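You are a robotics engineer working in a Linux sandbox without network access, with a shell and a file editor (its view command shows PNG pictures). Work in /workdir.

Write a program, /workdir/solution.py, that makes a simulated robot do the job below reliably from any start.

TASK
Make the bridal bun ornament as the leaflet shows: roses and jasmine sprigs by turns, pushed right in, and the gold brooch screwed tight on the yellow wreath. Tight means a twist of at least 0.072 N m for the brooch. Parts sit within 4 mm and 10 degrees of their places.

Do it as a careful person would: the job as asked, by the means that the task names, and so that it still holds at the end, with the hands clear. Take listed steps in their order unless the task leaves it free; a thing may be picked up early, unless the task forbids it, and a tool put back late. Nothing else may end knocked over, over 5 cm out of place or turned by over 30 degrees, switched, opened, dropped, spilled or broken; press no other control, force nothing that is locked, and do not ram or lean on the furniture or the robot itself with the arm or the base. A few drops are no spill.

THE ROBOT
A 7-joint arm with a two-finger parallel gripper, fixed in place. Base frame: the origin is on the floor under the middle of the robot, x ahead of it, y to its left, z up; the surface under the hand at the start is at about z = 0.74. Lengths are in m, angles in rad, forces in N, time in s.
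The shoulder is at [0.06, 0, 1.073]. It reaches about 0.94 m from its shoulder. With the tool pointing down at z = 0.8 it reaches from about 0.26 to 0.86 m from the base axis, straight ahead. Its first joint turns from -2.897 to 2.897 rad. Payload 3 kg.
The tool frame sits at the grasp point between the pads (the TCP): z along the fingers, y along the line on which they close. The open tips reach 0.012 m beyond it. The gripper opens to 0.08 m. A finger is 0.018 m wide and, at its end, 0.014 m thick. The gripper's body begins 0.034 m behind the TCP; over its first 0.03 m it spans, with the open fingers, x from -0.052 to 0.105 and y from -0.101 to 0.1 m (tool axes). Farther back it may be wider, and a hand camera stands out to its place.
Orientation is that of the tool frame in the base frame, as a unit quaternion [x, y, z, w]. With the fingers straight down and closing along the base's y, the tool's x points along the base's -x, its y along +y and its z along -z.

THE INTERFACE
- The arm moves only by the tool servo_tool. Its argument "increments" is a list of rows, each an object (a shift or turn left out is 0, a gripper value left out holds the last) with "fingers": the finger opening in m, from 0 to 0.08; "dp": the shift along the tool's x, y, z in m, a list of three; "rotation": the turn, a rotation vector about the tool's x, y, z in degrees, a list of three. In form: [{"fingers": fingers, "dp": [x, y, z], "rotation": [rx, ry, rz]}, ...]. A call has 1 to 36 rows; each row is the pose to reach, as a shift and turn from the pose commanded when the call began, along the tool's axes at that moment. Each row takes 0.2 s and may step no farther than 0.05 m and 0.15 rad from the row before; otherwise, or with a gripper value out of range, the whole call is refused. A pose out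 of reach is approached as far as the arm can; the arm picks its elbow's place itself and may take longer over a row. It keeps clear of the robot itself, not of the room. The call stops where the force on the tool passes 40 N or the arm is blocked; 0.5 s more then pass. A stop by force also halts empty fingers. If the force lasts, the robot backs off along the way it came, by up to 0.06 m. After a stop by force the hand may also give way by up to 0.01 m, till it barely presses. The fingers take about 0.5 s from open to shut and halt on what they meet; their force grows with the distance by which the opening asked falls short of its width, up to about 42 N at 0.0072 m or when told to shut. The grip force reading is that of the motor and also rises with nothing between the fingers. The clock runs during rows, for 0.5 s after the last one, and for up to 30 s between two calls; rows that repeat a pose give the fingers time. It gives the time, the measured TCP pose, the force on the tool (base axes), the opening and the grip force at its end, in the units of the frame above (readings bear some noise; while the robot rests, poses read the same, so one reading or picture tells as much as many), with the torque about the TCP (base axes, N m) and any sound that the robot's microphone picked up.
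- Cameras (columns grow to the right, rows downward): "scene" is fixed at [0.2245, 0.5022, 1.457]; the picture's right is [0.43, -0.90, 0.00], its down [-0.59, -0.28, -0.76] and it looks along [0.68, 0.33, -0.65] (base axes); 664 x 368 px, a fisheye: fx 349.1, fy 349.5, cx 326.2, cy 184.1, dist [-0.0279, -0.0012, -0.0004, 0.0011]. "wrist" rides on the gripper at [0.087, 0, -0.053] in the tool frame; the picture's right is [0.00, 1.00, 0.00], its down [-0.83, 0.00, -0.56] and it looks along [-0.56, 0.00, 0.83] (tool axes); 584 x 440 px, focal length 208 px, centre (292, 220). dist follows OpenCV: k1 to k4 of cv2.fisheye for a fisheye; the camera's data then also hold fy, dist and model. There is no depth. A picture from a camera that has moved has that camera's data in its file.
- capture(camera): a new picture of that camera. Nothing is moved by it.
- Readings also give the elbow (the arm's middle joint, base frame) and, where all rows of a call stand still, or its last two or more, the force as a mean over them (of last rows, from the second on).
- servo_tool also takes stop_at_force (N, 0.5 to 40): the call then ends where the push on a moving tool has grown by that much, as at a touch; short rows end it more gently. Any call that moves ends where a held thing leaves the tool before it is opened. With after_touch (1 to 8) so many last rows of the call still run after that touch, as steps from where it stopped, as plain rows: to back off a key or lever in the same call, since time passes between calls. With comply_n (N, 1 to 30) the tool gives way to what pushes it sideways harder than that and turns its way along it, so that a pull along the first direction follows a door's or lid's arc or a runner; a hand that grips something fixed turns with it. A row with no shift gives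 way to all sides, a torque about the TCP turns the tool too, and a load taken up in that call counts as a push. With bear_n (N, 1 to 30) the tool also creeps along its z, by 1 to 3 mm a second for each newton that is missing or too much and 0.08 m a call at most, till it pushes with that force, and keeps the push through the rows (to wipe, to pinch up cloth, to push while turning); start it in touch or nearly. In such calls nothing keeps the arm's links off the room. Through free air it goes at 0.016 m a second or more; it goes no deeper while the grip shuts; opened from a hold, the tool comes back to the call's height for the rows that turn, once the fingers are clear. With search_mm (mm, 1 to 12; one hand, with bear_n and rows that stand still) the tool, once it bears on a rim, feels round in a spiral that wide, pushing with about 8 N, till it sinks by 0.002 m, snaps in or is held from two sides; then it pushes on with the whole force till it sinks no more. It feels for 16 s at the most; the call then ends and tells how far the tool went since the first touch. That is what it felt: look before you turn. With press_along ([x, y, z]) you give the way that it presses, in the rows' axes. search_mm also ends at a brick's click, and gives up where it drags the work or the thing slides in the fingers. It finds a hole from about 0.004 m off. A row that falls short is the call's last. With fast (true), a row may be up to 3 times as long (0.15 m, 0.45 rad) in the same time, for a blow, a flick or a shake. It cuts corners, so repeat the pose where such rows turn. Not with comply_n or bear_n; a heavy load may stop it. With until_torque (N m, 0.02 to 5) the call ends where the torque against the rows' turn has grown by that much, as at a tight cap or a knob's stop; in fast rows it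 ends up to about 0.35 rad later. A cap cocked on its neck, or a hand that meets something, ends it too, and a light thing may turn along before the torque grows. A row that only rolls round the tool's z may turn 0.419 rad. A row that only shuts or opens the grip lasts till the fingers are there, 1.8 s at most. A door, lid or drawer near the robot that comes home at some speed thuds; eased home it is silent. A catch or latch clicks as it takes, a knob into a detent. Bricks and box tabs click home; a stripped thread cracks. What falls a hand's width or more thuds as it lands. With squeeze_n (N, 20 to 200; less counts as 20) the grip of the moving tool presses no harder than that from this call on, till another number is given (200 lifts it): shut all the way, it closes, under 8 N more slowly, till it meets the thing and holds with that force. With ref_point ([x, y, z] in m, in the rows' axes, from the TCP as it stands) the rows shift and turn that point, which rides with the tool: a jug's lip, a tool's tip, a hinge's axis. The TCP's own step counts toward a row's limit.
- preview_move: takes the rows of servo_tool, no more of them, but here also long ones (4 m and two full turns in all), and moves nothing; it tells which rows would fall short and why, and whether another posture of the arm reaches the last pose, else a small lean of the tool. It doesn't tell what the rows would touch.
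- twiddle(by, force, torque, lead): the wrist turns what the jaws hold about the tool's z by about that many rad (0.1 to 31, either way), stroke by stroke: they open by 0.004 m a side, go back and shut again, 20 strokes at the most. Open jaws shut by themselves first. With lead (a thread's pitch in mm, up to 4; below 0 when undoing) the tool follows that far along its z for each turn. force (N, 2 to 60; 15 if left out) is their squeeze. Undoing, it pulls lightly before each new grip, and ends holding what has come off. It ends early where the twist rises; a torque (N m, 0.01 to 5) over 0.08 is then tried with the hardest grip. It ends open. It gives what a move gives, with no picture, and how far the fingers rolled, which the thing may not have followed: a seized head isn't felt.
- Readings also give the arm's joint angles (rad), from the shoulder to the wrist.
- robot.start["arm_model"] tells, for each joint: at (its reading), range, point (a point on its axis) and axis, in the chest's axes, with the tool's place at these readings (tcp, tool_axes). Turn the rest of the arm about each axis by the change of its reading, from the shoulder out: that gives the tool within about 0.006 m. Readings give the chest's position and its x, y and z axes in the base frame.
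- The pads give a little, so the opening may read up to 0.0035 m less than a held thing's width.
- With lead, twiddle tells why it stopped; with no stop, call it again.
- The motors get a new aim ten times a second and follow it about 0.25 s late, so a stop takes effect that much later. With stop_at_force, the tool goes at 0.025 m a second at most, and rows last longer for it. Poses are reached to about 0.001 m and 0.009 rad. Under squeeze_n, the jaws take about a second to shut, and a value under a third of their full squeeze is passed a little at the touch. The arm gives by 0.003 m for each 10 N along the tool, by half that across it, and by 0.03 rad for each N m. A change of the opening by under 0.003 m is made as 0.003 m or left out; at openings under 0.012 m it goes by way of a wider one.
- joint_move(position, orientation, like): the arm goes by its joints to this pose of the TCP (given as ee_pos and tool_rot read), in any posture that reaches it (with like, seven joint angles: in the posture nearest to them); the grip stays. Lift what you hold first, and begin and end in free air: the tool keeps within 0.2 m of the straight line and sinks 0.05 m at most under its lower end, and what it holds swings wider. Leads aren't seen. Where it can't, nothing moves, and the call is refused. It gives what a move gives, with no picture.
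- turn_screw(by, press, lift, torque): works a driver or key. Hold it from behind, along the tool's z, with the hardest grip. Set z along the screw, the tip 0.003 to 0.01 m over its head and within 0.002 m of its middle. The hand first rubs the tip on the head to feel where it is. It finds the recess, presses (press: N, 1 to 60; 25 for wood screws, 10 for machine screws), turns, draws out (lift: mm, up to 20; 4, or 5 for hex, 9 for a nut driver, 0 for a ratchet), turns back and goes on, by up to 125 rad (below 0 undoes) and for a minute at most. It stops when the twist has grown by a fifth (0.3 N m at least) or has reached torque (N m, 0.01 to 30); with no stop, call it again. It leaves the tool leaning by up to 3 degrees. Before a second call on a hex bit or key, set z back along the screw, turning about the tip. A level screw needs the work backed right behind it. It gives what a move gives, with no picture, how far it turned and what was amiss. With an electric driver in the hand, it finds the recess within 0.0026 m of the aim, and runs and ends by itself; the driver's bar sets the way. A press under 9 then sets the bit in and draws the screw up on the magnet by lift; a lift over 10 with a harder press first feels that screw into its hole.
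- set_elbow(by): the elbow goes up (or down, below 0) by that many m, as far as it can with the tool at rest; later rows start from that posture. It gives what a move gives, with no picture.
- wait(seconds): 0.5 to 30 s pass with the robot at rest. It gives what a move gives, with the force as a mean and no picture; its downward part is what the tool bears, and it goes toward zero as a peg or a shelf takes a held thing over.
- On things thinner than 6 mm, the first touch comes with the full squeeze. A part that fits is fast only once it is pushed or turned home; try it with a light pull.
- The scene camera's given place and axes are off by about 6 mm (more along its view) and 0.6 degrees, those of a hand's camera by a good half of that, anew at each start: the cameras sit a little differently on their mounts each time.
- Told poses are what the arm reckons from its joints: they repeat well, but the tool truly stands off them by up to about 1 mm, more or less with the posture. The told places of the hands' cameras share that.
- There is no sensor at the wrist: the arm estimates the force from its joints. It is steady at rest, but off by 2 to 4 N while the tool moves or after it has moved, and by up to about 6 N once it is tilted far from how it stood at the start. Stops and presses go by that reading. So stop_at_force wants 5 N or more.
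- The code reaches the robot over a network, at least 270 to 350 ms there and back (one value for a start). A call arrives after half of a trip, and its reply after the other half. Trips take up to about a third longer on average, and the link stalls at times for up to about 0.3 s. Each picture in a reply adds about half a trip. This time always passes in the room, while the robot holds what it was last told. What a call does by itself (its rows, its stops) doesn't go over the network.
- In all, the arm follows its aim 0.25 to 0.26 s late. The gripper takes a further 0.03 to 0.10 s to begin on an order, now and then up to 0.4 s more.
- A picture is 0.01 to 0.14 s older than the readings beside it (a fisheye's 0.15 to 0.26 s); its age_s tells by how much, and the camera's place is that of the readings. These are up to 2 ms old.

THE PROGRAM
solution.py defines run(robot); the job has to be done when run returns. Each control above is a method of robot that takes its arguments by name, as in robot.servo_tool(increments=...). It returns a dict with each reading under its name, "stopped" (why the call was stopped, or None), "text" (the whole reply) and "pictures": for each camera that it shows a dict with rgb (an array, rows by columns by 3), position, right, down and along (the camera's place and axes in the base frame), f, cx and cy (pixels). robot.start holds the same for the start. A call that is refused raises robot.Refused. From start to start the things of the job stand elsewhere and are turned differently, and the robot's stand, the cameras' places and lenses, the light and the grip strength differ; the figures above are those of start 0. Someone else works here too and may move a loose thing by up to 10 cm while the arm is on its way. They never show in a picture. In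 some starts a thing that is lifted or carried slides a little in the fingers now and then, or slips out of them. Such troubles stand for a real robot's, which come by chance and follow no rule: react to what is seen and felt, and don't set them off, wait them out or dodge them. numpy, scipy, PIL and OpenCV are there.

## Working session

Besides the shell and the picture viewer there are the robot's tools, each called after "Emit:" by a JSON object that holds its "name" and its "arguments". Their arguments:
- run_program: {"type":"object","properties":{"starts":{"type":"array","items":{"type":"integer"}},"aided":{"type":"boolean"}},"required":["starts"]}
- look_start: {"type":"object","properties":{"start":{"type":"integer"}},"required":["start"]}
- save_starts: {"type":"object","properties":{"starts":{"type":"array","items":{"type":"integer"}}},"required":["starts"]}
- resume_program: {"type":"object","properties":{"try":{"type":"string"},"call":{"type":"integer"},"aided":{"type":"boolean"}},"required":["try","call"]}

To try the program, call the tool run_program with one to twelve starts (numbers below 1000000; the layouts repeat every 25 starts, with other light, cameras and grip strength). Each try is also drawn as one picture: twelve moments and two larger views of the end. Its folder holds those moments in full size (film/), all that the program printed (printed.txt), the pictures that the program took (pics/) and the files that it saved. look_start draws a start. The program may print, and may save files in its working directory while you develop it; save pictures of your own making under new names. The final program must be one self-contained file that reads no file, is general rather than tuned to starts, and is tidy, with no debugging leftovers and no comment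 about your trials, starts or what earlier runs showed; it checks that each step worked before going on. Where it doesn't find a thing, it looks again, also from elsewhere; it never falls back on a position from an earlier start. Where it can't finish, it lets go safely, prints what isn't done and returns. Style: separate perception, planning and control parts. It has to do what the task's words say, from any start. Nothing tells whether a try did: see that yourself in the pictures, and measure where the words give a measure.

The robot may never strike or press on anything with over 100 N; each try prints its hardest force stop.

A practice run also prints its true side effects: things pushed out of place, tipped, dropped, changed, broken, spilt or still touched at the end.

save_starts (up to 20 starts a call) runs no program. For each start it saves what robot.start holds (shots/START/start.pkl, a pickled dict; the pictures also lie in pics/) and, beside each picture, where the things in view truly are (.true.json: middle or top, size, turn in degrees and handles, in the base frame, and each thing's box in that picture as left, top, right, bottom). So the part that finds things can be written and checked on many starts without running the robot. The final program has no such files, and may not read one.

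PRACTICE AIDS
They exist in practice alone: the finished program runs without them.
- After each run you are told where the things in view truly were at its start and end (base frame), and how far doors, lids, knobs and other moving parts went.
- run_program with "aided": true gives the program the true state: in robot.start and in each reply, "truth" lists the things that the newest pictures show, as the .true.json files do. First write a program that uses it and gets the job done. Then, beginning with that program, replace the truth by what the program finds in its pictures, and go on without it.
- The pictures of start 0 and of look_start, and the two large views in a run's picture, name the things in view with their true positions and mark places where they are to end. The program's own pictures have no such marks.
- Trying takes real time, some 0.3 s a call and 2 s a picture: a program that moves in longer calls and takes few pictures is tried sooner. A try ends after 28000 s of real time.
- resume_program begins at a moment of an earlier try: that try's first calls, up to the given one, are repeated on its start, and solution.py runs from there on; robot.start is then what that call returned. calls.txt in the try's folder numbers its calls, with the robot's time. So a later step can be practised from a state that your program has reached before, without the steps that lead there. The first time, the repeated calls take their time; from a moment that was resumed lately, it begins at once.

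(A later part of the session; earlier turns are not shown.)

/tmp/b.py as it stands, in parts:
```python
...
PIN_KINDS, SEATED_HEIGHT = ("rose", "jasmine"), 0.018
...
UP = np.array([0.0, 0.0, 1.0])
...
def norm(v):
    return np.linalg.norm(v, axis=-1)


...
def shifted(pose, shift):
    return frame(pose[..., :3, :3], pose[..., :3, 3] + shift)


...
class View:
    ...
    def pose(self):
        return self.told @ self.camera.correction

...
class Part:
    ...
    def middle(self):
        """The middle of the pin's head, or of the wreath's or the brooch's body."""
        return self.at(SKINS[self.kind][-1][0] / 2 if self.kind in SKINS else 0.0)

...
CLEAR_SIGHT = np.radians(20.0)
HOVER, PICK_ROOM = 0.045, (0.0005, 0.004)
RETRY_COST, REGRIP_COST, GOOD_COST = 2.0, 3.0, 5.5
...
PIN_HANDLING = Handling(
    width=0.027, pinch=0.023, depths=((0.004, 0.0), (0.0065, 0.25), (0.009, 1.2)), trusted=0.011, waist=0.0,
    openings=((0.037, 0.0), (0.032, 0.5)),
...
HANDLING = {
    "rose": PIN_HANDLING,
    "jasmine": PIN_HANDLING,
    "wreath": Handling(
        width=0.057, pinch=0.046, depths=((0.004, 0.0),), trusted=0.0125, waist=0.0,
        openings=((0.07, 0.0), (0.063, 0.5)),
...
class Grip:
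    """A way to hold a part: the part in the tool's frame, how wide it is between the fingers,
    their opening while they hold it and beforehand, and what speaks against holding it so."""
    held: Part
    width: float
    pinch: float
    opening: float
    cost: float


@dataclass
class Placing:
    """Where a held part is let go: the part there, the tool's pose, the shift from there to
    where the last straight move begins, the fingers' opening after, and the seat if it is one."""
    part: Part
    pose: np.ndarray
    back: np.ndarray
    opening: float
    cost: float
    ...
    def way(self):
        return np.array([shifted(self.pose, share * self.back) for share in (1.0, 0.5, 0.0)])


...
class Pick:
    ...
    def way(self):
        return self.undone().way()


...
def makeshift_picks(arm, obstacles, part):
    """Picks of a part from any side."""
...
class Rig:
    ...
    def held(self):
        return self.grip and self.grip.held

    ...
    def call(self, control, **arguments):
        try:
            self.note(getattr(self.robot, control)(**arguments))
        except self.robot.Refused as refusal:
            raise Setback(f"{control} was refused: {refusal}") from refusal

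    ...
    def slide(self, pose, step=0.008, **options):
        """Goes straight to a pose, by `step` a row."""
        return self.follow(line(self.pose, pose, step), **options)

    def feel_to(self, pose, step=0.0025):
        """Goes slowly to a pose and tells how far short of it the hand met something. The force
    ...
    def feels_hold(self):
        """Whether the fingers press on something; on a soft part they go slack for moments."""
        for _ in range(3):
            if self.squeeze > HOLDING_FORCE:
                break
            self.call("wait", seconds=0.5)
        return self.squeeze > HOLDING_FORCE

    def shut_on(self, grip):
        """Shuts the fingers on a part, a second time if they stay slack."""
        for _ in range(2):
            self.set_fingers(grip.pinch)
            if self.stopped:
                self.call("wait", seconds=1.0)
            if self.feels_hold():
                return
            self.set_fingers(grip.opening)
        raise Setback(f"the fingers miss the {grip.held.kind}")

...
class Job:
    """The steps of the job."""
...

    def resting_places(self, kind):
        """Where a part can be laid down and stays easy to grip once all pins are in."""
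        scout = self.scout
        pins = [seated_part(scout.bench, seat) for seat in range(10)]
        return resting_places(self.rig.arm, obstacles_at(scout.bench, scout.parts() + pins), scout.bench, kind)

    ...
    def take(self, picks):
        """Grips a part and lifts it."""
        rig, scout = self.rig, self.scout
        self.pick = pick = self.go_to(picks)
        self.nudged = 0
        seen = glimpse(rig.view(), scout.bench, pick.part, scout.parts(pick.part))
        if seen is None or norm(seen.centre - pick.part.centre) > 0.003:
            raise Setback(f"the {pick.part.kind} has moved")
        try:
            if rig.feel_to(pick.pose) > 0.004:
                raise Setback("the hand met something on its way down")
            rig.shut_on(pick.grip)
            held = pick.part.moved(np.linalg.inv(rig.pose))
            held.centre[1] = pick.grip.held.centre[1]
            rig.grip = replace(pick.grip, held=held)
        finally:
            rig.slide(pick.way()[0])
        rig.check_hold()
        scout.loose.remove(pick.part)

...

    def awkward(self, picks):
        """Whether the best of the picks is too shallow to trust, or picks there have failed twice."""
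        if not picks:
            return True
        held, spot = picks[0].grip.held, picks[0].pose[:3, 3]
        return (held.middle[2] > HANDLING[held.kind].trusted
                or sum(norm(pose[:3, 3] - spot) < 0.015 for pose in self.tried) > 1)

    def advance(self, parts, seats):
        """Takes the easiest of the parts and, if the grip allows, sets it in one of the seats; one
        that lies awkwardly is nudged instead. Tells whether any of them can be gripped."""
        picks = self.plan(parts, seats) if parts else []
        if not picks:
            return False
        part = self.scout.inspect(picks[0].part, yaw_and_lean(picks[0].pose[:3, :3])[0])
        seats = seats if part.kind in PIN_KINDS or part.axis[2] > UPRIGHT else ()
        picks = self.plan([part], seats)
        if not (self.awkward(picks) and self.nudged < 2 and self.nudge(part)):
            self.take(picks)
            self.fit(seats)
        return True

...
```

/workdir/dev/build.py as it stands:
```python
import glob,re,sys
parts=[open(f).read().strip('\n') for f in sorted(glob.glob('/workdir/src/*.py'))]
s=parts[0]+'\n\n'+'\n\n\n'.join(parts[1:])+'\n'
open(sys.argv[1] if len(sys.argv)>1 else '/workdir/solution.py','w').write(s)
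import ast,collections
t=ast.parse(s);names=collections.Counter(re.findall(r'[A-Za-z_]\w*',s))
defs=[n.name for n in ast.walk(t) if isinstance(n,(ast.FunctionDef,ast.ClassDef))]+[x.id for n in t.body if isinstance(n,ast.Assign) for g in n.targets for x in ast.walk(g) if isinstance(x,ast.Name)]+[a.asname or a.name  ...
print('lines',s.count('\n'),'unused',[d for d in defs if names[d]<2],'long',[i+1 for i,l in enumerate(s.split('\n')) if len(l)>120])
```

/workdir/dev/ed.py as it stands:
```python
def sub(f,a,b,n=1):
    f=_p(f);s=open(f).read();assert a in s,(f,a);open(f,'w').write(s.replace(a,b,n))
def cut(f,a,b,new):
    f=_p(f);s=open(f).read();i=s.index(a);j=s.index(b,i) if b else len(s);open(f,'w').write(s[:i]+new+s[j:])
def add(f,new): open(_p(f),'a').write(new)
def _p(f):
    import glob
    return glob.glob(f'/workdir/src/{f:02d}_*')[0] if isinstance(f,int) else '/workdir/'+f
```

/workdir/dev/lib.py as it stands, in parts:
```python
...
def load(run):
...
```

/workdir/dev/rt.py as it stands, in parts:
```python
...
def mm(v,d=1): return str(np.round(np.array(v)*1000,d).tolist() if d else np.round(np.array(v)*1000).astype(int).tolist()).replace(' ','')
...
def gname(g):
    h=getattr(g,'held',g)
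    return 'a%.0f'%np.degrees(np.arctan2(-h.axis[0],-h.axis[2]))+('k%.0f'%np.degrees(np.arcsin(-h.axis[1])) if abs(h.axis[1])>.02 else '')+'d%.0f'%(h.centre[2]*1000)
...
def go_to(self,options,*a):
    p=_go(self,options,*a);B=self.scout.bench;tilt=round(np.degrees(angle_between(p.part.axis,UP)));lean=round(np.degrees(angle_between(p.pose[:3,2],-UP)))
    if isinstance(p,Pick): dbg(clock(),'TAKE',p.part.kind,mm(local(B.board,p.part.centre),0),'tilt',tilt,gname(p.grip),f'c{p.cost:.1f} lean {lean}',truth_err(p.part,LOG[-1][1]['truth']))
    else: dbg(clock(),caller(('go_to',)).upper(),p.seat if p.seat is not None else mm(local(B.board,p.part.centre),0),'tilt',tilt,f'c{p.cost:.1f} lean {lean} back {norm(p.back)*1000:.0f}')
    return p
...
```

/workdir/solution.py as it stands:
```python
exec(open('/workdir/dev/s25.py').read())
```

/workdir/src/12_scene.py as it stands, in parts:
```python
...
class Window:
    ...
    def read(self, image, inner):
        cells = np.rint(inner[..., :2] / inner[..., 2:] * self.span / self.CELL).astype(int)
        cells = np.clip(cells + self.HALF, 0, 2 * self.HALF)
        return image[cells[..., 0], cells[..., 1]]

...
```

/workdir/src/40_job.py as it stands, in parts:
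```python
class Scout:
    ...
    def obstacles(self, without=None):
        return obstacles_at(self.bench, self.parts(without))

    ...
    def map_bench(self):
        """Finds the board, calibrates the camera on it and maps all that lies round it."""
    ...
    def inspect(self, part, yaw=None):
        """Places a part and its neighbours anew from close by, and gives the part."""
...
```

```bash
cd /workdir && cat > dev/s26.py <<'E'
exec(open('/workdir/dev/rt.py').read())
Q={'squeeze_n':20}
S=[('P24',24,{}),('Q23',23,Q),('Q24',24,Q),('P25',25,{})]
_mp=makeshift_poses;TG=[0]
def makeshift_poses(part,tries):
    poses,c=_mp(part,tries);sk=np.abs(poses[:,:3,1]@part.axis)
    return poses,c+60*np.abs(sk-TG[0])
def run(robot):
    j=Job(robot);s=j.scout;rig=j.rig;R=[];rng=np.random.default_rng(1)
    def rows(ws,**k):
        t=rig.reply['clock']
        rig.call('servo_tool',increments=[{'fingers':w/1000} if w else {} for w in ws],**k)
        return (round(rig.opening*1000,1),rig.squeeze,bool(rig.stopped),round(rig.reply['clock']-t,1))
    try:
        s.map_bench()
        k0=int(abs(robot.start['ee_pos'][0])*1e4)
        for i,p in enumerate([p for p in s.loose if p.kind=='jasmine' and abs(p.axis[2])<.6]):
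            name,w,k=S[(k0+i)%4];rec=[];R.append((name,p.at(-.016),rec))
            for block in range(14):
                if len(rec)>=10: break
                try:
                    p=min([q for q in s.loose if q.kind=='jasmine'],key=lambda q:norm(q.centre-p.centre))
                    if norm(p.at(-.016)-R[-1][1])>.04: break
                    TG[0]=rng.uniform(.2,.92)
                    p=s.inspect(p);pick=j.go_to(sorted(makeshift_picks(rig.arm,s.obstacles(p),p),key=lambda k:k.cost)[:10]);j.tried=[]
                    if rig.feel_to(pick.pose)<.004:
                        at=rig.pose;o=[(rows([w],**k),rows([0,0]))];felt=rig.feels_hold();held=None
                        if felt:
                            rig.slide(shifted(at,.02*UP));held=rig.feels_hold();rig.feel_to(at,.004)
                        for rep in range(4):
                            rows([pick.opening*1000],squeeze_n=200);o.append((rows([w],**k),rows([0,0])))
                        rec.append((gname(pick.grip),abs(pick.grip.held.axis[1]),felt,held,o))
                    rows([pick.opening*1000],squeeze_n=200);rig.slide(pick.way()[0])
                except Setback as e: pass
            print(name,mm(R[-1][1][:2],0),len(rec),end='; ')
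    finally: pickle.dump(R,open('grips.pkl','wb'))
E
echo "exec(open('/workdir/dev/s26.py').read())" > solution.py
```

```text
(no output)
```

Emit:
{"name": "run_program", "arguments": {"starts": [114,113,69,70,73,62,63,84,115,117], "aided": true}}

```text
start 114: the program ran to its end; ended at 1736 s after 1033 calls; force stops 0; side effects: juda jasmine1 broken; juda jasmine3 broken; picture: runs/063_start114/film.png
truly, at the start (base frame, m): rose pin middle [0.293, 0.403, 0.764], turned -122.0 degrees; jasmine sprig middle [0.409, 0.497, 0.765], turned -40.0 degrees; rose pin middle [0.333, 0.447, 0.765], turned 147.0 degrees; jasmine sprig middle [0.298, 0.696, 0.765], turned -90.0 degrees; rose pin middle [0.273, 0.851, 0.766], turned 124.0 degrees; jasmine sprig middle [0.227, 0.792, 0.765], turned 139.0 degrees; rose pin middle [0.351, 0.675, 0.778], turned -162.0 degrees; jasmine sprig middle [0.382, 0.332, 0.766], turned -25.0 degrees; rose pin middle [0.146, 0.664, 0.765], turned 132.0 degrees; jasmine sprig middle [0.492, 0.437, 0.765], turned -152.0 degrees; crown wreath middle [0.142, 0.774, 0.768], turned -45.0 degrees; brooch middle [0.528, 0.389, 0.771], turned 135.0 degrees; bun pad middle [0.344, 0.587, 0.793], turned -45.0 degrees; bun board middle [0.337, 0.58, 0.759], turned -45.0 degrees
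truly, at the end (base frame, m): rose pin middle [0.293, 0.403, 0.764], turned -122.0 degrees; jasmine sprig middle [0.405, 0.496, 0.765], turned -40.0 degrees; rose pin middle [0.333, 0.447, 0.765], turned 147.0 degrees; jasmine sprig middle [0.313, 0.695, 0.765], turned -100.0 degrees; rose pin middle [0.273, 0.851, 0.766], turned 124.0 degrees; jasmine sprig middle [0.229, 0.793, 0.765], turned 140.0 degrees; rose pin middle [0.351, 0.675, 0.778], turned -162.0 degrees; jasmine sprig middle [0.382, 0.332, 0.766], turned -25.0 degrees; rose pin middle [0.146, 0.664, 0.765], turned 132.0 degrees; jasmine sprig middle [0.492, 0.433, 0.765], turned -158.0 degrees; crown wreath middle [0.142, 0.774, 0.768], turned -45.0 degrees; brooch middle [0.527, 0.389, 0.771], turned 135.0 degrees; bun pad middle [0.344, 0.587, 0.793], turned -45.0 degrees; bun board middle [0.337, 0.58, 0.759], turned -45.0 degrees; bun ornament leaflet middle [0.515, 0.789, 0.873], turned -49.0 degrees
P25 [227,793] 10; P24 [296,695] 10; Q23 [408,497] 10; Q24 [490,437] 10;

start 113: the program ran to its end; ended at 1770 s after 1052 calls; force stops 0; side effects: juda jasmine2 broken; picture: runs/063_start113/film.png
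truly, at the start (base frame, m): rose pin middle [0.694, 0.274, 0.765], turned -175.0 degrees; jasmine sprig middle [0.535, 0.306, 0.765], turned -162.0 degrees; rose pin middle [0.385, 0.66, 0.765], turned -29.0 degrees; jasmine sprig middle [0.405, 0.609, 0.765], turned -54.0 degrees; rose pin middle [0.577, 0.496, 0.757], turned 95.0 degrees; jasmine sprig middle [0.348, 0.7, 0.765], turned 62.0 degrees; rose pin middle [0.395, 0.387, 0.765], turned -174.0 degrees; jasmine sprig middle [0.416, 0.296, 0.766], turned 73.0 degrees; rose pin middle [0.336, 0.344, 0.749], turned 103.0 degrees; jasmine sprig middle [0.468, 0.208, 0.749], turned 124.0 degrees; crown wreath middle [0.248, 0.668, 0.768], turned -45.0 degrees; brooch middle [0.634, 0.283, 0.771], turned 135.0 degrees
truly, at the end (base frame, m): rose pin middle [0.705, 0.281, 0.765], turned -174.0 degrees; jasmine sprig middle [0.549, 0.299, 0.765], turned -159.0 degrees; rose pin middle [0.39, 0.66, 0.765], turned -28.0 degrees; jasmine sprig middle [0.412, 0.607, 0.765], turned -69.0 degrees; rose pin middle [0.582, 0.501, 0.757], turned 96.0 degrees; jasmine sprig middle [0.347, 0.709, 0.765], turned 44.0 degrees; rose pin middle [0.404, 0.39, 0.765], turned -173.0 degrees; jasmine sprig middle [0.416, 0.296, 0.766], turned 73.0 degrees; rose pin middle [0.336, 0.344, 0.749], turned 103.0 degrees; jasmine sprig middle [0.471, 0.208, 0.749], turned 119.0 degrees; crown wreath middle [0.25, 0.668, 0.768], turned -44.0 degrees; brooch middle [0.642, 0.289, 0.771], turned 136.0 degrees; bun pad middle [0.454, 0.484, 0.793], turned -44.0 degrees; bun board middle [0.448, 0.477, 0.759], turned -44.0 degrees; bun ornament leaflet middle [0.653, 0.683, 0.873], turned -39.0 degrees
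Q24 [348,700] 10; P25 [468,208] 10; P24 [405,609] 10; Q23 [536,306] 10;

start 69: the program ran to its end; ended at 1330 s after 772 calls; force stops 0; side effects: juda jasmine2 broken; juda jasmine5 broken; picture: runs/063_start69/film.png
truly, at the start (base frame, m): rose pin middle [0.544, 0.527, 0.765], turned -5.0 degrees; jasmine sprig middle [0.432, 0.484, 0.78], turned -5.0 degrees; rose pin middle [0.178, 0.706, 0.765], turned 67.0 degrees; jasmine sprig middle [0.265, 0.732, 0.765], turned -168.0 degrees; rose pin middle [0.109, 0.548, 0.753], turned 70.0 degrees; jasmine sprig middle [0.246, 0.786, 0.765], turned -140.0 degrees; rose pin middle [0.238, 0.646, 0.765], turned 31.0 degrees; jasmine sprig middle [0.268, 0.399, 0.766], turned 38.0 degrees; rose pin middle [0.247, 0.495, 0.764], turned -161.0 degrees; jasmine sprig middle [0.387, 0.288, 0.749], turned 8.0 degrees; crown wreath middle [0.142, 0.774, 0.768], turned -45.0 degrees; brooch middle [0.528, 0.389, 0.771], turned 135.0 degrees; bun pad middle [0.344, 0.587, 0.793], turned -45.0 degrees
truly, at the end (base frame, m): rose pin middle [0.547, 0.526, 0.765], turned -5.0 degrees; jasmine sprig middle [0.432, 0.484, 0.78], turned -5.0 degrees; rose pin middle [0.18, 0.709, 0.765], turned 67.0 degrees; jasmine sprig middle [0.261, 0.732, 0.76], turned -175.0 degrees; rose pin middle [0.109, 0.548, 0.753], turned 70.0 degrees; jasmine sprig middle [0.245, 0.789, 0.765], turned -151.0 degrees; rose pin middle [0.241, 0.648, 0.765], turned 31.0 degrees; jasmine sprig middle [0.268, 0.399, 0.766], turned 38.0 degrees; rose pin middle [0.248, 0.496, 0.764], turned -164.0 degrees; jasmine sprig middle [0.376, 0.286, 0.749], turned 1.0 degrees; crown wreath middle [0.142, 0.774, 0.768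], turned -45.0 degrees; brooch middle [0.528, 0.389, 0.771], turned 135.0 degrees; bun pad middle [0.344, 0.587, 0.793], turned -45.0 degrees; bun board middle [0.337, 0.58, 0.759], turned -45.0 degrees; silk kerchief middle [0.144, 1.076, 0.765], its own corners [[0.081, 0.986, 0.804], [0.014, 1.082, 0.74], [0.27, 1.148, 0.741], [0.267, 1.024, 0.776]], 27% lying open; bun ornament leaflet middle [0.54, 0.759, 0.873], turned -42.0 degrees
P24 [387,288] 10; Q23 [265,733] 10; Q24 [245,787] 10;

start 70: the program ran to its end; ended at 1823 s after 1062 calls; force stops 0; side effects: none; picture: runs/063_start70/film.png
truly, at the start (base frame, m): rose pin middle [0.719, 0.508, 0.753], turned -133.0 degrees; jasmine sprig middle [0.542, 0.466, 0.765], turned -135.0 degrees; rose pin middle [0.543, 0.681, 0.763], turned -3.0 degrees; jasmine sprig middle [0.385, 0.677, 0.765], turned 46.0 degrees; rose pin middle [0.561, 0.505, 0.765], turned -50.0 degrees; jasmine sprig middle [0.346, 0.779, 0.765], turned 12.0 degrees; rose pin middle [0.376, 0.471, 0.765], turned -138.0 degrees; jasmine sprig middle [0.452, 0.337, 0.766], turned -90.0 degrees; rose pin middle [0.233, 0.597, 0.765], turned 177.0 degrees; jasmine sprig middle [0.516, 0.33, 0.765], turned 150.0 degrees; crown wreath middle [0.248, 0.739, 0.768], turned -45.0 degrees; brooch middle [0.634, 0.354, 0.771], turned 135.0 degrees
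truly, at the end (base frame, m): rose pin middle [0.719, 0.508, 0.753], turned -133.0 degrees; jasmine sprig middle [0.536, 0.473, 0.765], turned -157.0 degrees; rose pin middle [0.543, 0.681, 0.763], turned -3.0 degrees; jasmine sprig middle [0.377, 0.674, 0.765], turned 82.0 degrees; rose pin middle [0.57, 0.508, 0.761], turned -51.0 degrees; jasmine sprig middle [0.349, 0.784, 0.765], turned 7.0 degrees; rose pin middle [0.377, 0.473, 0.765], turned -139.0 degrees; jasmine sprig middle [0.452, 0.337, 0.766], turned -90.0 degrees; rose pin middle [0.234, 0.598, 0.765], turned 176.0 degrees; brooch middle [0.631, 0.352, 0.771], turned 135.0 degrees; bun pad middle [0.448, 0.551, 0.793], turned -45.0 degrees; bun board middle [0.441, 0.544, 0.759], turned -45.0 degrees; bun ornament leaflet middle [0.624, 0.766, 0.873], turned -45.0 degrees
P24 [385,676] 10; Q23 [516,330] 10; Q24 [346,778] 10; P25 [542,466] 10;

start 73: the program ran to its end; ended at 1092 s after 650 calls; force stops 0; side effects: none; picture: runs/063_start73/film.png
truly, at the start (base frame, m): rose pin middle [0.302, 0.494, 0.765], turned -43.0 degrees; jasmine sprig middle [0.432, 0.484, 0.78], turned -5.0 degrees; rose pin middle [0.221, 0.573, 0.765], turned -143.0 degrees; jasmine sprig middle [0.296, 0.765, 0.765], turned -176.0 degrees; rose pin middle [0.254, 0.512, 0.765], turned 149.0 degrees; jasmine sprig middle [0.236, 0.779, 0.765], turned -134.0 degrees; rose pin middle [0.615, 0.453, 0.765], turned -51.0 degrees; jasmine sprig middle [0.34, 0.351, 0.764], turned -89.0 degrees; rose pin middle [0.334, 0.722, 0.761], turned -153.0 degrees; jasmine sprig middle [0.425, 0.376, 0.765], turned 151.0 degrees; crown wreath middle [0.142, 0.774, 0.768], turned -45.0 degrees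; brooch middle [0.528, 0.389, 0.771], turned 135.0 degrees
truly, at the end (base frame, m): rose pin middle [0.302, 0.494, 0.765], turned -43.0 degrees; jasmine sprig middle [0.432, 0.484, 0.78], turned -5.0 degrees; rose pin middle [0.221, 0.573, 0.765], turned -143.0 degrees; jasmine sprig middle [0.324, 0.808, 0.749], turned 20.0 degrees; rose pin middle [0.254, 0.512, 0.765], turned 149.0 degrees; jasmine sprig middle [0.237, 0.78, 0.765], turned -133.0 degrees; rose pin middle [0.615, 0.453, 0.765], turned -51.0 degrees; jasmine sprig middle [0.34, 0.351, 0.764], turned -89.0 degrees; rose pin middle [0.334, 0.722, 0.761], turned -153.0 degrees; jasmine sprig middle [0.425, 0.376, 0.765], turned 160.0 degrees; crown wreath middle [0.142, 0.774, 0.768], turned -45.0 degrees; brooch middle [0.528, 0.389, 0.771], turned 135.0 degrees; bun pad middle [0.344, 0.587, 0.793], turned -45.0 degrees; bun board middle [0.337, 0.58, 0.759], turned -45.0 degrees; bun ornament leaflet middle [0.532, 0.753, 0.873], turned -45.0 degrees; silk kerchief middle [0.144, 1.076, 0.765], its own corners [[0.081, 0.986, 0.804], [0.014, 1.082, 0.74], [0.27, 1.148, 0.741], [0.267, 1.024, 0.776]], 27% lying open
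P25 [235,779] 10; P24 [425,377] 10; Q23 [295,764] 4;

start 62: the program ran to its end; ended at 1290 s after 794 calls; force stops 0; side effects: juda jasmine5 broken; picture: runs/063_start62/film.png
truly, at the start (base frame, m): rose pin middle [0.316, 0.387, 0.749], turned -87.0 degrees; jasmine sprig middle [0.465, 0.311, 0.765], turned -67.0 degrees; rose pin middle [0.218, 0.768, 0.757], turned -176.0 degrees; jasmine sprig middle [0.366, 0.623, 0.765], turned -139.0 degrees; rose pin middle [0.311, 0.658, 0.765], turned 95.0 degrees; jasmine sprig middle [0.292, 0.744, 0.778], turned 163.0 degrees; rose pin middle [0.418, 0.356, 0.776], turned -44.0 degrees; jasmine sprig middle [0.354, 0.316, 0.766], turned 138.0 degrees; rose pin middle [0.2, 0.557, 0.765], turned -147.0 degrees; jasmine sprig middle [0.575, 0.38, 0.765], turned -97.0 degrees; crown wreath middle [0.213, 0.704, 0.768], turned -45.0 degrees; brooch middle [0.598, 0.318, 0.771], turned 135.0 degrees; bun pad middle [0.414, 0.516, 0.793], turned -45.0 degrees; bun board middle [0.407, 0.509, 0.759], turned -45.0 degrees
truly, at the end (base frame, m): rose pin middle [0.316, 0.387, 0.749], turned -87.0 degrees; jasmine sprig middle [0.469, 0.312, 0.765], turned -71.0 degrees; rose pin middle [0.218, 0.768, 0.757], turned -176.0 degrees; jasmine sprig middle [0.365, 0.608, 0.765], turned -148.0 degrees; rose pin middle [0.311, 0.658, 0.765], turned 95.0 degrees; jasmine sprig middle [0.293, 0.744, 0.778], turned 163.0 degrees; rose pin middle [0.419, 0.356, 0.776], turned -44.0 degrees; jasmine sprig middle [0.354, 0.316, 0.766], turned 138.0 degrees; rose pin middle [0.2, 0.557, 0.765], turned -147.0 degrees; jasmine sprig middle [0.573, 0.38, 0.765], turned -114.0 degrees; crown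 wreath middle [0.213, 0.704, 0.768], turned -45.0 degrees; brooch middle [0.598, 0.318, 0.771], turned 135.0 degrees; bun pad middle [0.415, 0.516, 0.793], turned -45.0 degrees; bun board middle [0.408, 0.509, 0.759], turned -45.0 degrees; bun ornament leaflet middle [0.624, 0.709, 0.873], turned -42.0 degrees
Q24 [366,623] 10; P25 [465,311] 10; P24 [575,380] 10;

start 63: the program ran to its end; ended at 1684 s after 1036 calls; force stops 0; side effects: juda jasmine5 broken; picture: runs/063_start63/film.png
truly, at the start (base frame, m): rose pin middle [0.694, 0.274, 0.765], turned -175.0 degrees; jasmine sprig middle [0.535, 0.306, 0.765], turned -162.0 degrees; rose pin middle [0.385, 0.66, 0.765], turned -29.0 degrees; jasmine sprig middle [0.405, 0.609, 0.765], turned -54.0 degrees; rose pin middle [0.577, 0.496, 0.757], turned 95.0 degrees; jasmine sprig middle [0.348, 0.7, 0.765], turned 62.0 degrees; rose pin middle [0.395, 0.387, 0.765], turned -174.0 degrees; jasmine sprig middle [0.416, 0.296, 0.766], turned 73.0 degrees; rose pin middle [0.336, 0.344, 0.749], turned 103.0 degrees; jasmine sprig middle [0.468, 0.208, 0.749], turned 124.0 degrees; crown wreath middle [0.248, 0.668, 0.768], turned -45.0 degrees; brooch middle [0.634, 0.283, 0.771], turned 135.0 degrees
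truly, at the end (base frame, m): rose pin middle [0.7, 0.278, 0.765], turned -175.0 degrees; jasmine sprig middle [0.545, 0.299, 0.765], turned -157.0 degrees; rose pin middle [0.388, 0.661, 0.765], turned -29.0 degrees; jasmine sprig middle [0.413, 0.612, 0.765], turned -56.0 degrees; jasmine sprig middle [0.346, 0.7, 0.765], turned 74.0 degrees; rose pin middle [0.4, 0.39, 0.765], turned -174.0 degrees; jasmine sprig middle [0.416, 0.296, 0.766], turned 73.0 degrees; rose pin middle [0.336, 0.344, 0.749], turned 103.0 degrees; jasmine sprig middle [0.472, 0.204, 0.749], turned 125.0 degrees; crown wreath middle [0.248, 0.67, 0.768], turned -45.0 degrees; brooch middle [0.636, 0.286, 0.771], turned 135.0 degrees; bun pad middle [0.451, 0.483, 0.793], turned -45.0 degrees; bun board middle [0.444, 0.477, 0.759], turned -45.0 degrees; bun ornament leaflet middle [0.653, 0.683, 0.873], turned -39.0 degrees
P25 [348,700] 10; P24 [406,609] 10; Q23 [469,208] 10; Q24 [536,306] 10;

start 84: the program ran to its end; ended at 1757 s after 1055 calls; force stops 0; side effects: juda jasmine5 broken; picture: runs/063_start84/film.png
truly, at the start (base frame, m): rose pin middle [0.553, 0.16, 0.765], turned -123.0 degrees; jasmine sprig middle [0.495, 0.386, 0.765], turned -138.0 degrees; rose pin middle [0.161, 0.692, 0.764], turned -11.0 degrees; jasmine sprig middle [0.411, 0.679, 0.749], turned -97.0 degrees; rose pin middle [0.17, 0.469, 0.766], turned -129.0 degrees; jasmine sprig middle [0.294, 0.608, 0.78], turned 155.0 degrees; rose pin middle [0.449, 0.301, 0.78], turned -158.0 degrees; jasmine sprig middle [0.376, 0.265, 0.749], turned -149.0 degrees; rose pin middle [0.374, 0.621, 0.765], turned 161.0 degrees; jasmine sprig middle [0.521, 0.228, 0.765],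 turned 164.0 degrees; crown wreath middle [0.213, 0.633, 0.768], turned -45.0 degrees; brooch middle [0.598, 0.247, 0.771], turned 135.0 degrees; bun pad middle [0.414, 0.445, 0.793], turned -45.0 degrees; bun board middle [0.407, 0.438, 0.759], turned -45.0 degrees
truly, at the end (base frame, m): rose pin middle [0.553, 0.16, 0.765], turned -123.0 degrees; jasmine sprig middle [0.494, 0.384, 0.765], turned -139.0 degrees; rose pin middle [0.161, 0.692, 0.764], turned -11.0 degrees; jasmine sprig middle [0.415, 0.67, 0.753], turned -134.0 degrees; rose pin middle [0.17, 0.469, 0.766], turned -129.0 degrees; jasmine sprig middle [0.294, 0.608, 0.78], turned 155.0 degrees; rose pin middle [0.449, 0.303, 0.779], turned -158.0 degrees; jasmine sprig middle [0.341, 0.262, 0.749], turned 175.0 degrees; rose pin middle [0.374, 0.621, 0.765], turned 161.0 degrees; jasmine sprig middle [0.515, 0.214, 0.765], turned 132.0 degrees; crown wreath middle [0.213, 0.633, 0.768], turned -45.0 degrees; brooch middle [0.598, 0.247, 0.771], turned 135.0 degrees; bun pad middle [0.414, 0.445, 0.793], turned -45.0 degrees; bun board middle [0.407, 0.438, 0.759], turned -45.0 degrees; bun ornament leaflet middle [0.588, 0.66, 0.873], turned -48.0 degrees
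Q24 [410,678] 10; P25 [495,386] 10; P24 [376,265] 10; Q23 [520,228] 10;

start 115: the program ran to its end; ended at 878 s after 534 calls; force stops 0; side effects: juda jasmine1 broken; picture: runs/063_start115/film.png
truly, at the start (base frame, m): rose pin middle [0.453, 0.336, 0.766], turned 121.0 degrees; jasmine sprig middle [0.528, 0.563, 0.765], turned 112.0 degrees; rose pin middle [0.136, 0.755, 0.765], turned 55.0 degrees; jasmine sprig middle [0.377, 0.771, 0.765], turned -110.0 degrees; rose pin middle [0.284, 0.466, 0.753], turned -142.0 degrees; jasmine sprig middle [0.326, 0.834, 0.756], turned 68.0 degrees; rose pin middle [0.405, 0.459, 0.765], turned -103.0 degrees; jasmine sprig middle [0.45, 0.431, 0.78], turned -125.0 degrees; rose pin middle [0.28, 0.443, 0.764], turned -124.0 degrees; jasmine sprig middle [0.491, 0.37, 0.765], turned 127.0 degrees; crown wreath middle [0.213, 0.774, 0.768], turned -45.0 degrees; brooch middle [0.598, 0.389, 0.771], turned 135.0 degrees; bun pad middle [0.414, 0.587, 0.793], turned -45.0 degrees; bun board middle [0.407, 0.58, 0.759], turned -45.0 degrees
truly, at the end (base frame, m): rose pin middle [0.453, 0.336, 0.766], turned 121.0 degrees; jasmine sprig middle [0.526, 0.568, 0.765], turned 98.0 degrees; jasmine sprig middle [0.334, 0.768, 0.761], turned 35.0 degrees; rose pin middle [0.284, 0.466, 0.753], turned -142.0 degrees; jasmine sprig middle [0.326, 0.835, 0.756], turned 74.0 degrees; rose pin middle [0.405, 0.459, 0.765], turned -103.0 degrees; jasmine sprig middle [0.45, 0.431, 0.78], turned -125.0 degrees; jasmine sprig middle [0.483, 0.369, 0.765], turned 114.0 degrees; crown wreath middle [0.213, 0.774, 0.768], turned -45.0 degrees; brooch middle [0.598, 0.389, 0.771], turned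 135.0 degrees; bun pad middle [0.414, 0.587, 0.793], turned -45.0 degrees; bun board middle [0.407, 0.58, 0.759], turned -45.0 degrees; bun ornament leaflet middle [0.595, 0.781, 0.873], turned -48.0 degrees; silk kerchief middle [0.215, 1.076, 0.765], its own corners [[0.152, 0.986, 0.804], [0.085, 1.082, 0.74], [0.341, 1.148, 0.741], [0.338, 1.024, 0.776]], 27% lying open
Q23 [527,564] 10; Q24 [491,371] 10; P25 [376,771] 0;

start 117: the program ran to its end; ended at 1805 s after 1065 calls; force stops 0; side effects: none; picture: runs/063_start117/film.png
truly, at the start (base frame, m): rose pin middle [0.562, 0.488, 0.765], turned -132.0 degrees; jasmine sprig middle [0.345, 0.494, 0.765], turned -82.0 degrees; rose pin middle [0.17, 0.635, 0.778], turned 15.0 degrees; jasmine sprig middle [0.259, 0.764, 0.78], turned 75.0 degrees; rose pin middle [0.113, 0.724, 0.776], turned 1.0 degrees; jasmine sprig middle [0.202, 0.816, 0.765], turned -93.0 degrees; rose pin middle [0.441, 0.406, 0.765], turned 99.0 degrees; jasmine sprig middle [0.293, 0.466, 0.765], turned -178.0 degrees; rose pin middle [-0.033, 0.828, 0.766], turned 32.0 degrees; jasmine sprig middle [0.373, 0.437, 0.765], turned -112.0 degrees; crown wreath middle [0.107, 0.81, 0.768], turned -45.0 degrees; brooch middle [0.492, 0.424, 0.771], turned 135.0 degrees
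truly, at the end (base frame, m): rose pin middle [0.562, 0.488, 0.765], turned -132.0 degrees; jasmine sprig middle [0.346, 0.5, 0.765], turned -47.0 degrees; rose pin middle [0.17, 0.635, 0.778], turned 15.0 degrees; jasmine sprig middle [0.259, 0.764, 0.78], turned 75.0 degrees; rose pin middle [0.113, 0.724, 0.776], turned 1.0 degrees; jasmine sprig middle [0.206, 0.848, 0.76], turned -42.0 degrees; rose pin middle [0.441, 0.406, 0.765], turned 99.0 degrees; jasmine sprig middle [0.29, 0.463, 0.765], turned -179.0 degrees; rose pin middle [-0.033, 0.828, 0.766], turned 32.0 degrees; jasmine sprig middle [0.376, 0.426, 0.765], turned -139.0 degrees; crown wreath middle [0.107, 0.81, 0.768], turned -45.0 degrees; brooch middle [0.492, 0.424, 0.771], turned 135.0 degrees; bun pad middle [0.308, 0.622, 0.793], turned -45.0 degrees; bun board middle [0.301, 0.615, 0.759], turned -45.0 degrees; bun ornament leaflet middle [0.485, 0.794, 0.873], turned -38.0 degrees
P24 [293,466] 10; Q23 [344,494] 10; Q24 [201,816] 10; P25 [372,436] 10;
```

```bash
cd /workdir && cat > dev/w20.py <<'E'
import pickle,glob,numpy as np,collections,sys
B=eval(sys.argv[2]);D=collections.defaultdict(list)
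for f in sorted(glob.glob(f'runs/{sys.argv[1]}*/grips.pkl')):
    st=int(f.split('/')[1][9:])
    for n,p,rec in pickle.load(open(f,'rb')):
        D[n]+=rec
        if n in B.get(st,''): print(st,n,' '.join(f'{g}:{np.array(o)[...,0].min():.0f}/{np.array(o)[...,1].max():.0f}' for g,k,felt,held,o in rec))
for n in sorted(D):
  for lo,hi in((0,.45),(.45,.7),(.7,1)):
    R=[r for r in D[n] if lo<=r[1]<hi];a=np.concatenate([np.array(r[4],float) for r in R]);w,g=a[...,0],a[...,1]
    print(n,lo,len(R),'not felt',sum(not r[2] for r in R),'lost',sum(r[3] is False for r in R),'w<20 %d <19 %d <18 %d'%tuple((w.min(1)<x).sum() for x in(20,19,18)),'g>8 %d'%(g.max(1)>8).sum(),'g',np.percentile(g[:,1],[10,25,50,90]).round(1))
E
python dev/w20.py 063 "{114:'Q23 P25',113:'P24',69:'Q23 P24',62:'P24',63:'Q23',84:'Q23',115:'Q23'}"
```

```text
113 P24 a-85k-48d5:24/1 a-91k-24d5:19/12 a-108k-33d4:22/2 a-87k-65d4:19/15 a-95k-63d4:19/14 a-80k-46d4:19/13 a-81k-36d7:22/2 a84k24d7:22/3 a90k18d8:18/11 a-104k-64d7:19/16
114 P25 a106k35d5:23/5 a110k62d6:25/3 a-114k-18d7:22/3 a104k62d5:19/15 a109k25d8:25/1 a116k30d9:25/0 a111k52d6:24/4 a111k30d8:25/0 a111k36d6:25/0 a110k12d6:23/2
114 Q23 a91k-48d7:23/4 a90k-24d7:22/4 a91k-33d8:16/15 a101k-65d6:23/11 a99k-63d6:23/3 a102k-46d8:23/4 a106k-36d7:22/2 a85k23d6:22/4 a-86k-18d8:19/2 a-89k64d4:23/5
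115 Q23 a-91k35d5:18/14 a-75k62d4:23/4 a-89k18d7:22/5 a-89k62d5:23/5 a-88k25d5:18/14 a-96k30d6:22/4 a-91k53d5:21/29 a-95k30d6:22/3 a-94k36d7:22/2 a-87k13d6:22/28
62 P24 a-112k-48d6:23/2 a-104k-23d5:23/3 a-107k-33d6:18/13 a-93k-65d7:23/3 a-90k-63d5:18/14 a-82k-46d5:18/14 a-91k-36d4:24/1 a-92k-24d7:22/2 a88k18d5:23/2 a100k64d5:18/14
63 Q23 a68k48d7:22/4 a88k24d6:22/9 a76k33d6:22/4 a-2k-65d7:23/6 a24k-63d6:23/4 a84k-46d7:22/10 a-75k-36d6:22/2 a-81k-24d4:23/11 a-93k-19d5:22/3 a-18k-64d7:18/15
69 P24 a57k35d5:18/16 a-28k62d6:24/4 a52k18d5:24/11 a21k-62d6:24/4 a47k-25d5:20/5 a54k-30d6:22/5 a39k-53d5:22/9 a60k-30d4:18/13 a51k-37d5:22/3 a49k-13d5:24/1
69 Q23 a92k48d7:23/3 a113k36d10:22/4 a97k26d6:22/4 a101k50d12:23/11 a103k25d12:22/4 a106k32d12:22/3 a102k17d12:22/10 a104k29d13:23/2 a74k21d6:22/10 a69k23d6:22/10
84 Q23 a83k35d6:22/8 a87k16d5:23/3 a95k40d5:20/24 a85k49d5:23/3 a90k40d4:22/7 a85k59d6:23/7 a86k13d6:23/3 a86k36d6:22/4 a92k32d4:23/4 a89k14d7:19/10
P24 0 33 not felt 1 lost 1 w<20 12 <19 9 <18 0 g>8 15 g [0.4 0.6 0.9 1.4]
P24 0.45 27 not felt 4 lost 1 w<20 14 <19 9 <18 3 g>8 16 g [0.1 0.2 0.7 1.3]
P24 0.7 30 not felt 3 lost 1 w<20 20 <19 11 <18 0 g>8 23 g [0.  0.2 1.1 2.2]
P25 0 30 not felt 2 lost 1 w<20 4 <19 0 <18 0 g>8 4 g [0.2 0.5 0.9 1.4]
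P25 0.45 31 not felt 8 lost 3 w<20 6 <19 2 <18 0 g>8 14 g [0.  0.1 0.5 1.1]
P25 0.7 19 not felt 0 lost 0 w<20 5 <19 1 <18 0 g>8 11 g [0.2 0.8 1.2 2.1]
Q23 0 31 not felt 0 lost 1 w<20 17 <19 13 <18 5 g>8 26 g [0.1 0.7 1.3 2. ]
Q23 0.45 28 not felt 0 lost 1 w<20 8 <19 8 <18 7 g>8 17 g [0.1 0.6 1.  1.6]
Q23 0.7 25 not felt 1 lost 0 w<20 10 <19 9 <18 2 g>8 16 g [0.1 1.  1.7 2.8]
Q24 0 25 not felt 0 lost 1 w<20 8 <19 8 <18 1 g>8 19 g [0.3 0.7 1.  1.7]
Q24 0.45 34 not felt 5 lost 3 w<20 6 <19 3 <18 0 g>8 19 g [0.  0.1 0.5 1.4]
Q24 0.7 31 not felt 2 lost 5 w<20 8 <19 2 <18 0 g>8 17 g [0.1 0.3 1.6 2.6]
```

```bash
cd /workdir && grep -n "pinch" src/*.py | cut -c1-170 && python - <<'E'
exec(open('dev/ed.py').read())
sub(24,'''    opening: float
    cost: float


@dataclass
class Placing:''','''    opening: float
    cost: float

    def pinches(self, failures):
        """The openings to shut to, one after the other till the part is held. A bloom that lies askew
        is easily crushed, so these begin wider for it, the less so the more often it has got away."""
        askew = self.held.kind in PIN_KINDS and abs(self.held.axis[1]) > 0.1
        return self.pinch + PINCH_STEP * np.array([2, 1, 0, -1][min(failures, 2):] if askew else [0, 0, -1])


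@dataclass
class Placing:''')
sub(20,"HOVER, PICK_ROOM = 0.045, (0.0005, 0.004)","HOVER, PICK_ROOM, PINCH_STEP = 0.045, (0.0005, 0.004), 0.0013")
sub(20,"pinch=0.023, depths","pinch=0.0235, depths")
cut(30,"    def shut_on(self, grip):","            if self.stopped:",'''    def shut_on(self, grip, failures):
        """Shuts the fingers on a part, anew and a little farther while they stay slack."""
        for pinch in grip.pinches(failures):
            self.set_fingers(pinch)
''')
sub(40,"rig.shut_on(pick.grip)","rig.shut_on(pick.grip, self.tries_near(pick.pose) - 1)")
cut(40,"    def awkward(self, picks):","    def advance(",'''    def awkward(self, picks):
        """Whether the best of the picks is too shallow to trust, or picks there have failed twice."""
        if not picks:
            return True
        held = picks[0].grip.held
        return held.middle[2] > HANDLING[held.kind].trusted or self.tries_near(picks[0].pose) > 1

''')
sub(40,'''    def resting_places(self, kind):''','''    def tries_near(self, pose):
        """How often the hand has been near a pose since the last part went right home."""
        return sum(norm(tried[:3, 3] - pose[:3, 3]) < 0.015 for tried in self.tried)

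    def resting_places(self, kind):''')
E
cat > dev/s27.py <<'E'
exec(open('/workdir/dev/rt.py').read())
_mp=makeshift_poses;TG=[0]
def makeshift_poses(part,tries):
    poses,c=_mp(part,tries);sk=np.abs(poses[:,:3,1]@part.axis)
    return poses,c+60*np.abs(sk-TG[0])
def run(robot):
    j=Job(robot);s=j.scout;rig=j.rig;R=[];rng=np.random.default_rng(2);o=[]
    sf=rig.set_fingers
    def set_fingers(w):
        sf(w)
        if w<.03: o.append((round(w*1000,1),round(rig.opening*1000,1),rig.squeeze,bool(rig.stopped)))
    rig.set_fingers=set_fingers
    try:
        s.map_bench()
        for i,p in enumerate([p for p in s.loose if p.kind=='jasmine' and abs(p.axis[2])<.6]):
            rec=[];R.append(('G',p.at(-.016),rec))
            for block in range(18):
                if len(rec)>=14: break
                try:
                    p=min([q for q in s.loose if q.kind=='jasmine'],key=lambda q:norm(q.centre-p.centre))
                    if norm(p.at(-.016)-R[-1][1])>.04: break
                    TG[0]=rng.uniform(.2,.92)
                    p=s.inspect(p);pick=j.go_to(sorted(makeshift_picks(rig.arm,s.obstacles(p),p),key=lambda k:k.cost)[:10]);j.tried=[]
                    if rig.feel_to(pick.pose)<.004:
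                        at=rig.pose;del o[:];held=[]
                        with suppress(Setback):
                            for rep in range(2):
                                rig.shut_on(pick.grip,0);w=o[-1][0]
                                rig.slide(shifted(at,.02*UP));held.append((w,rig.feels_hold()));rig.feel_to(at,.004);sf(pick.opening)
                        rec.append((gname(pick.grip),abs(pick.grip.held.axis[1]),held,list(o)))
                    rig.slide(pick.way()[0])
                except Setback as e: pass
    finally: pickle.dump(R,open('grips.pkl','wb'))
E
echo "exec(open('/workdir/dev/s27.py').read())" > solution.py; python dev/build.py /tmp/b.py
```

```text
src/10_view.py:118:    pinched bloom is out of shape, so its outline counts for little."""
src/20_arm.py:40:    pinch: float      # the opening that holds it without harm
src/20_arm.py:55:    width=0.027, pinch=0.023, depths=((0.004, 0.0), (0.0065, 0.25), (0.009, 1.2)), trusted=0.011, waist=0.0,
src/20_arm.py:65:        width=0.057, pinch=0.046, depths=((0.004, 0.0),), trusted=0.0125, waist=0.0,
src/20_arm.py:70:        width=0.0315, pinch=0.028, depths=((0.002, 0.0), (0.0045, 1.5)), trusted=0.015, waist=-0.007,
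src/24_grasp.py:9:    pinch: float
src/24_grasp.py:72:            grips += [Grip(held, how.width, how.pinch, opening, shallow + narrow) for opening, narrow in how.openings]
src/24_grasp.py:87:            costs = pose_costs(arm, obstacles, poses, (opening, grips[0].pinch), PICK_ROOM, HOVER * UP)
src/24_grasp.py:134:        return 0.15 * doubts + pose_costs(arm, obstacles, poses, (how.openings[-1][0], how.pinch),
src/24_grasp.py:140:        costs = pose_costs(arm, obstacles, poses, (opening, how.pinch), PICK_ROOM, HOVER * UP) + doubts + narrow
src/24_grasp.py:141:        picks += [Pick(part, Grip(part.moved(np.linalg.inv(poses[k])), how.width, how.pinch, opening, doubts[k]),
src/30_rig.py:124:            self.set_fingers(grip.pinch)
src/30_rig.py:134:        if self.grip and not (self.feels_hold() or shows_colour(self.pinched(self.view()), self.held.moved(self.pose))):
src/30_rig.py:160:    def pinched(self, view):
src/40_job.py:268:        view, expected = rig.pinched(rig.view()), rig.held.moved(rig.pose)
src/40_job.py:306:                slid = slide_between(before, rig.pinched(rig.view()), rig.held, scout.bench, scout.parts())
src/40_job.py:333:            rig.set_fingers(how.pinch)
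lines 2568 unused [] long []
```

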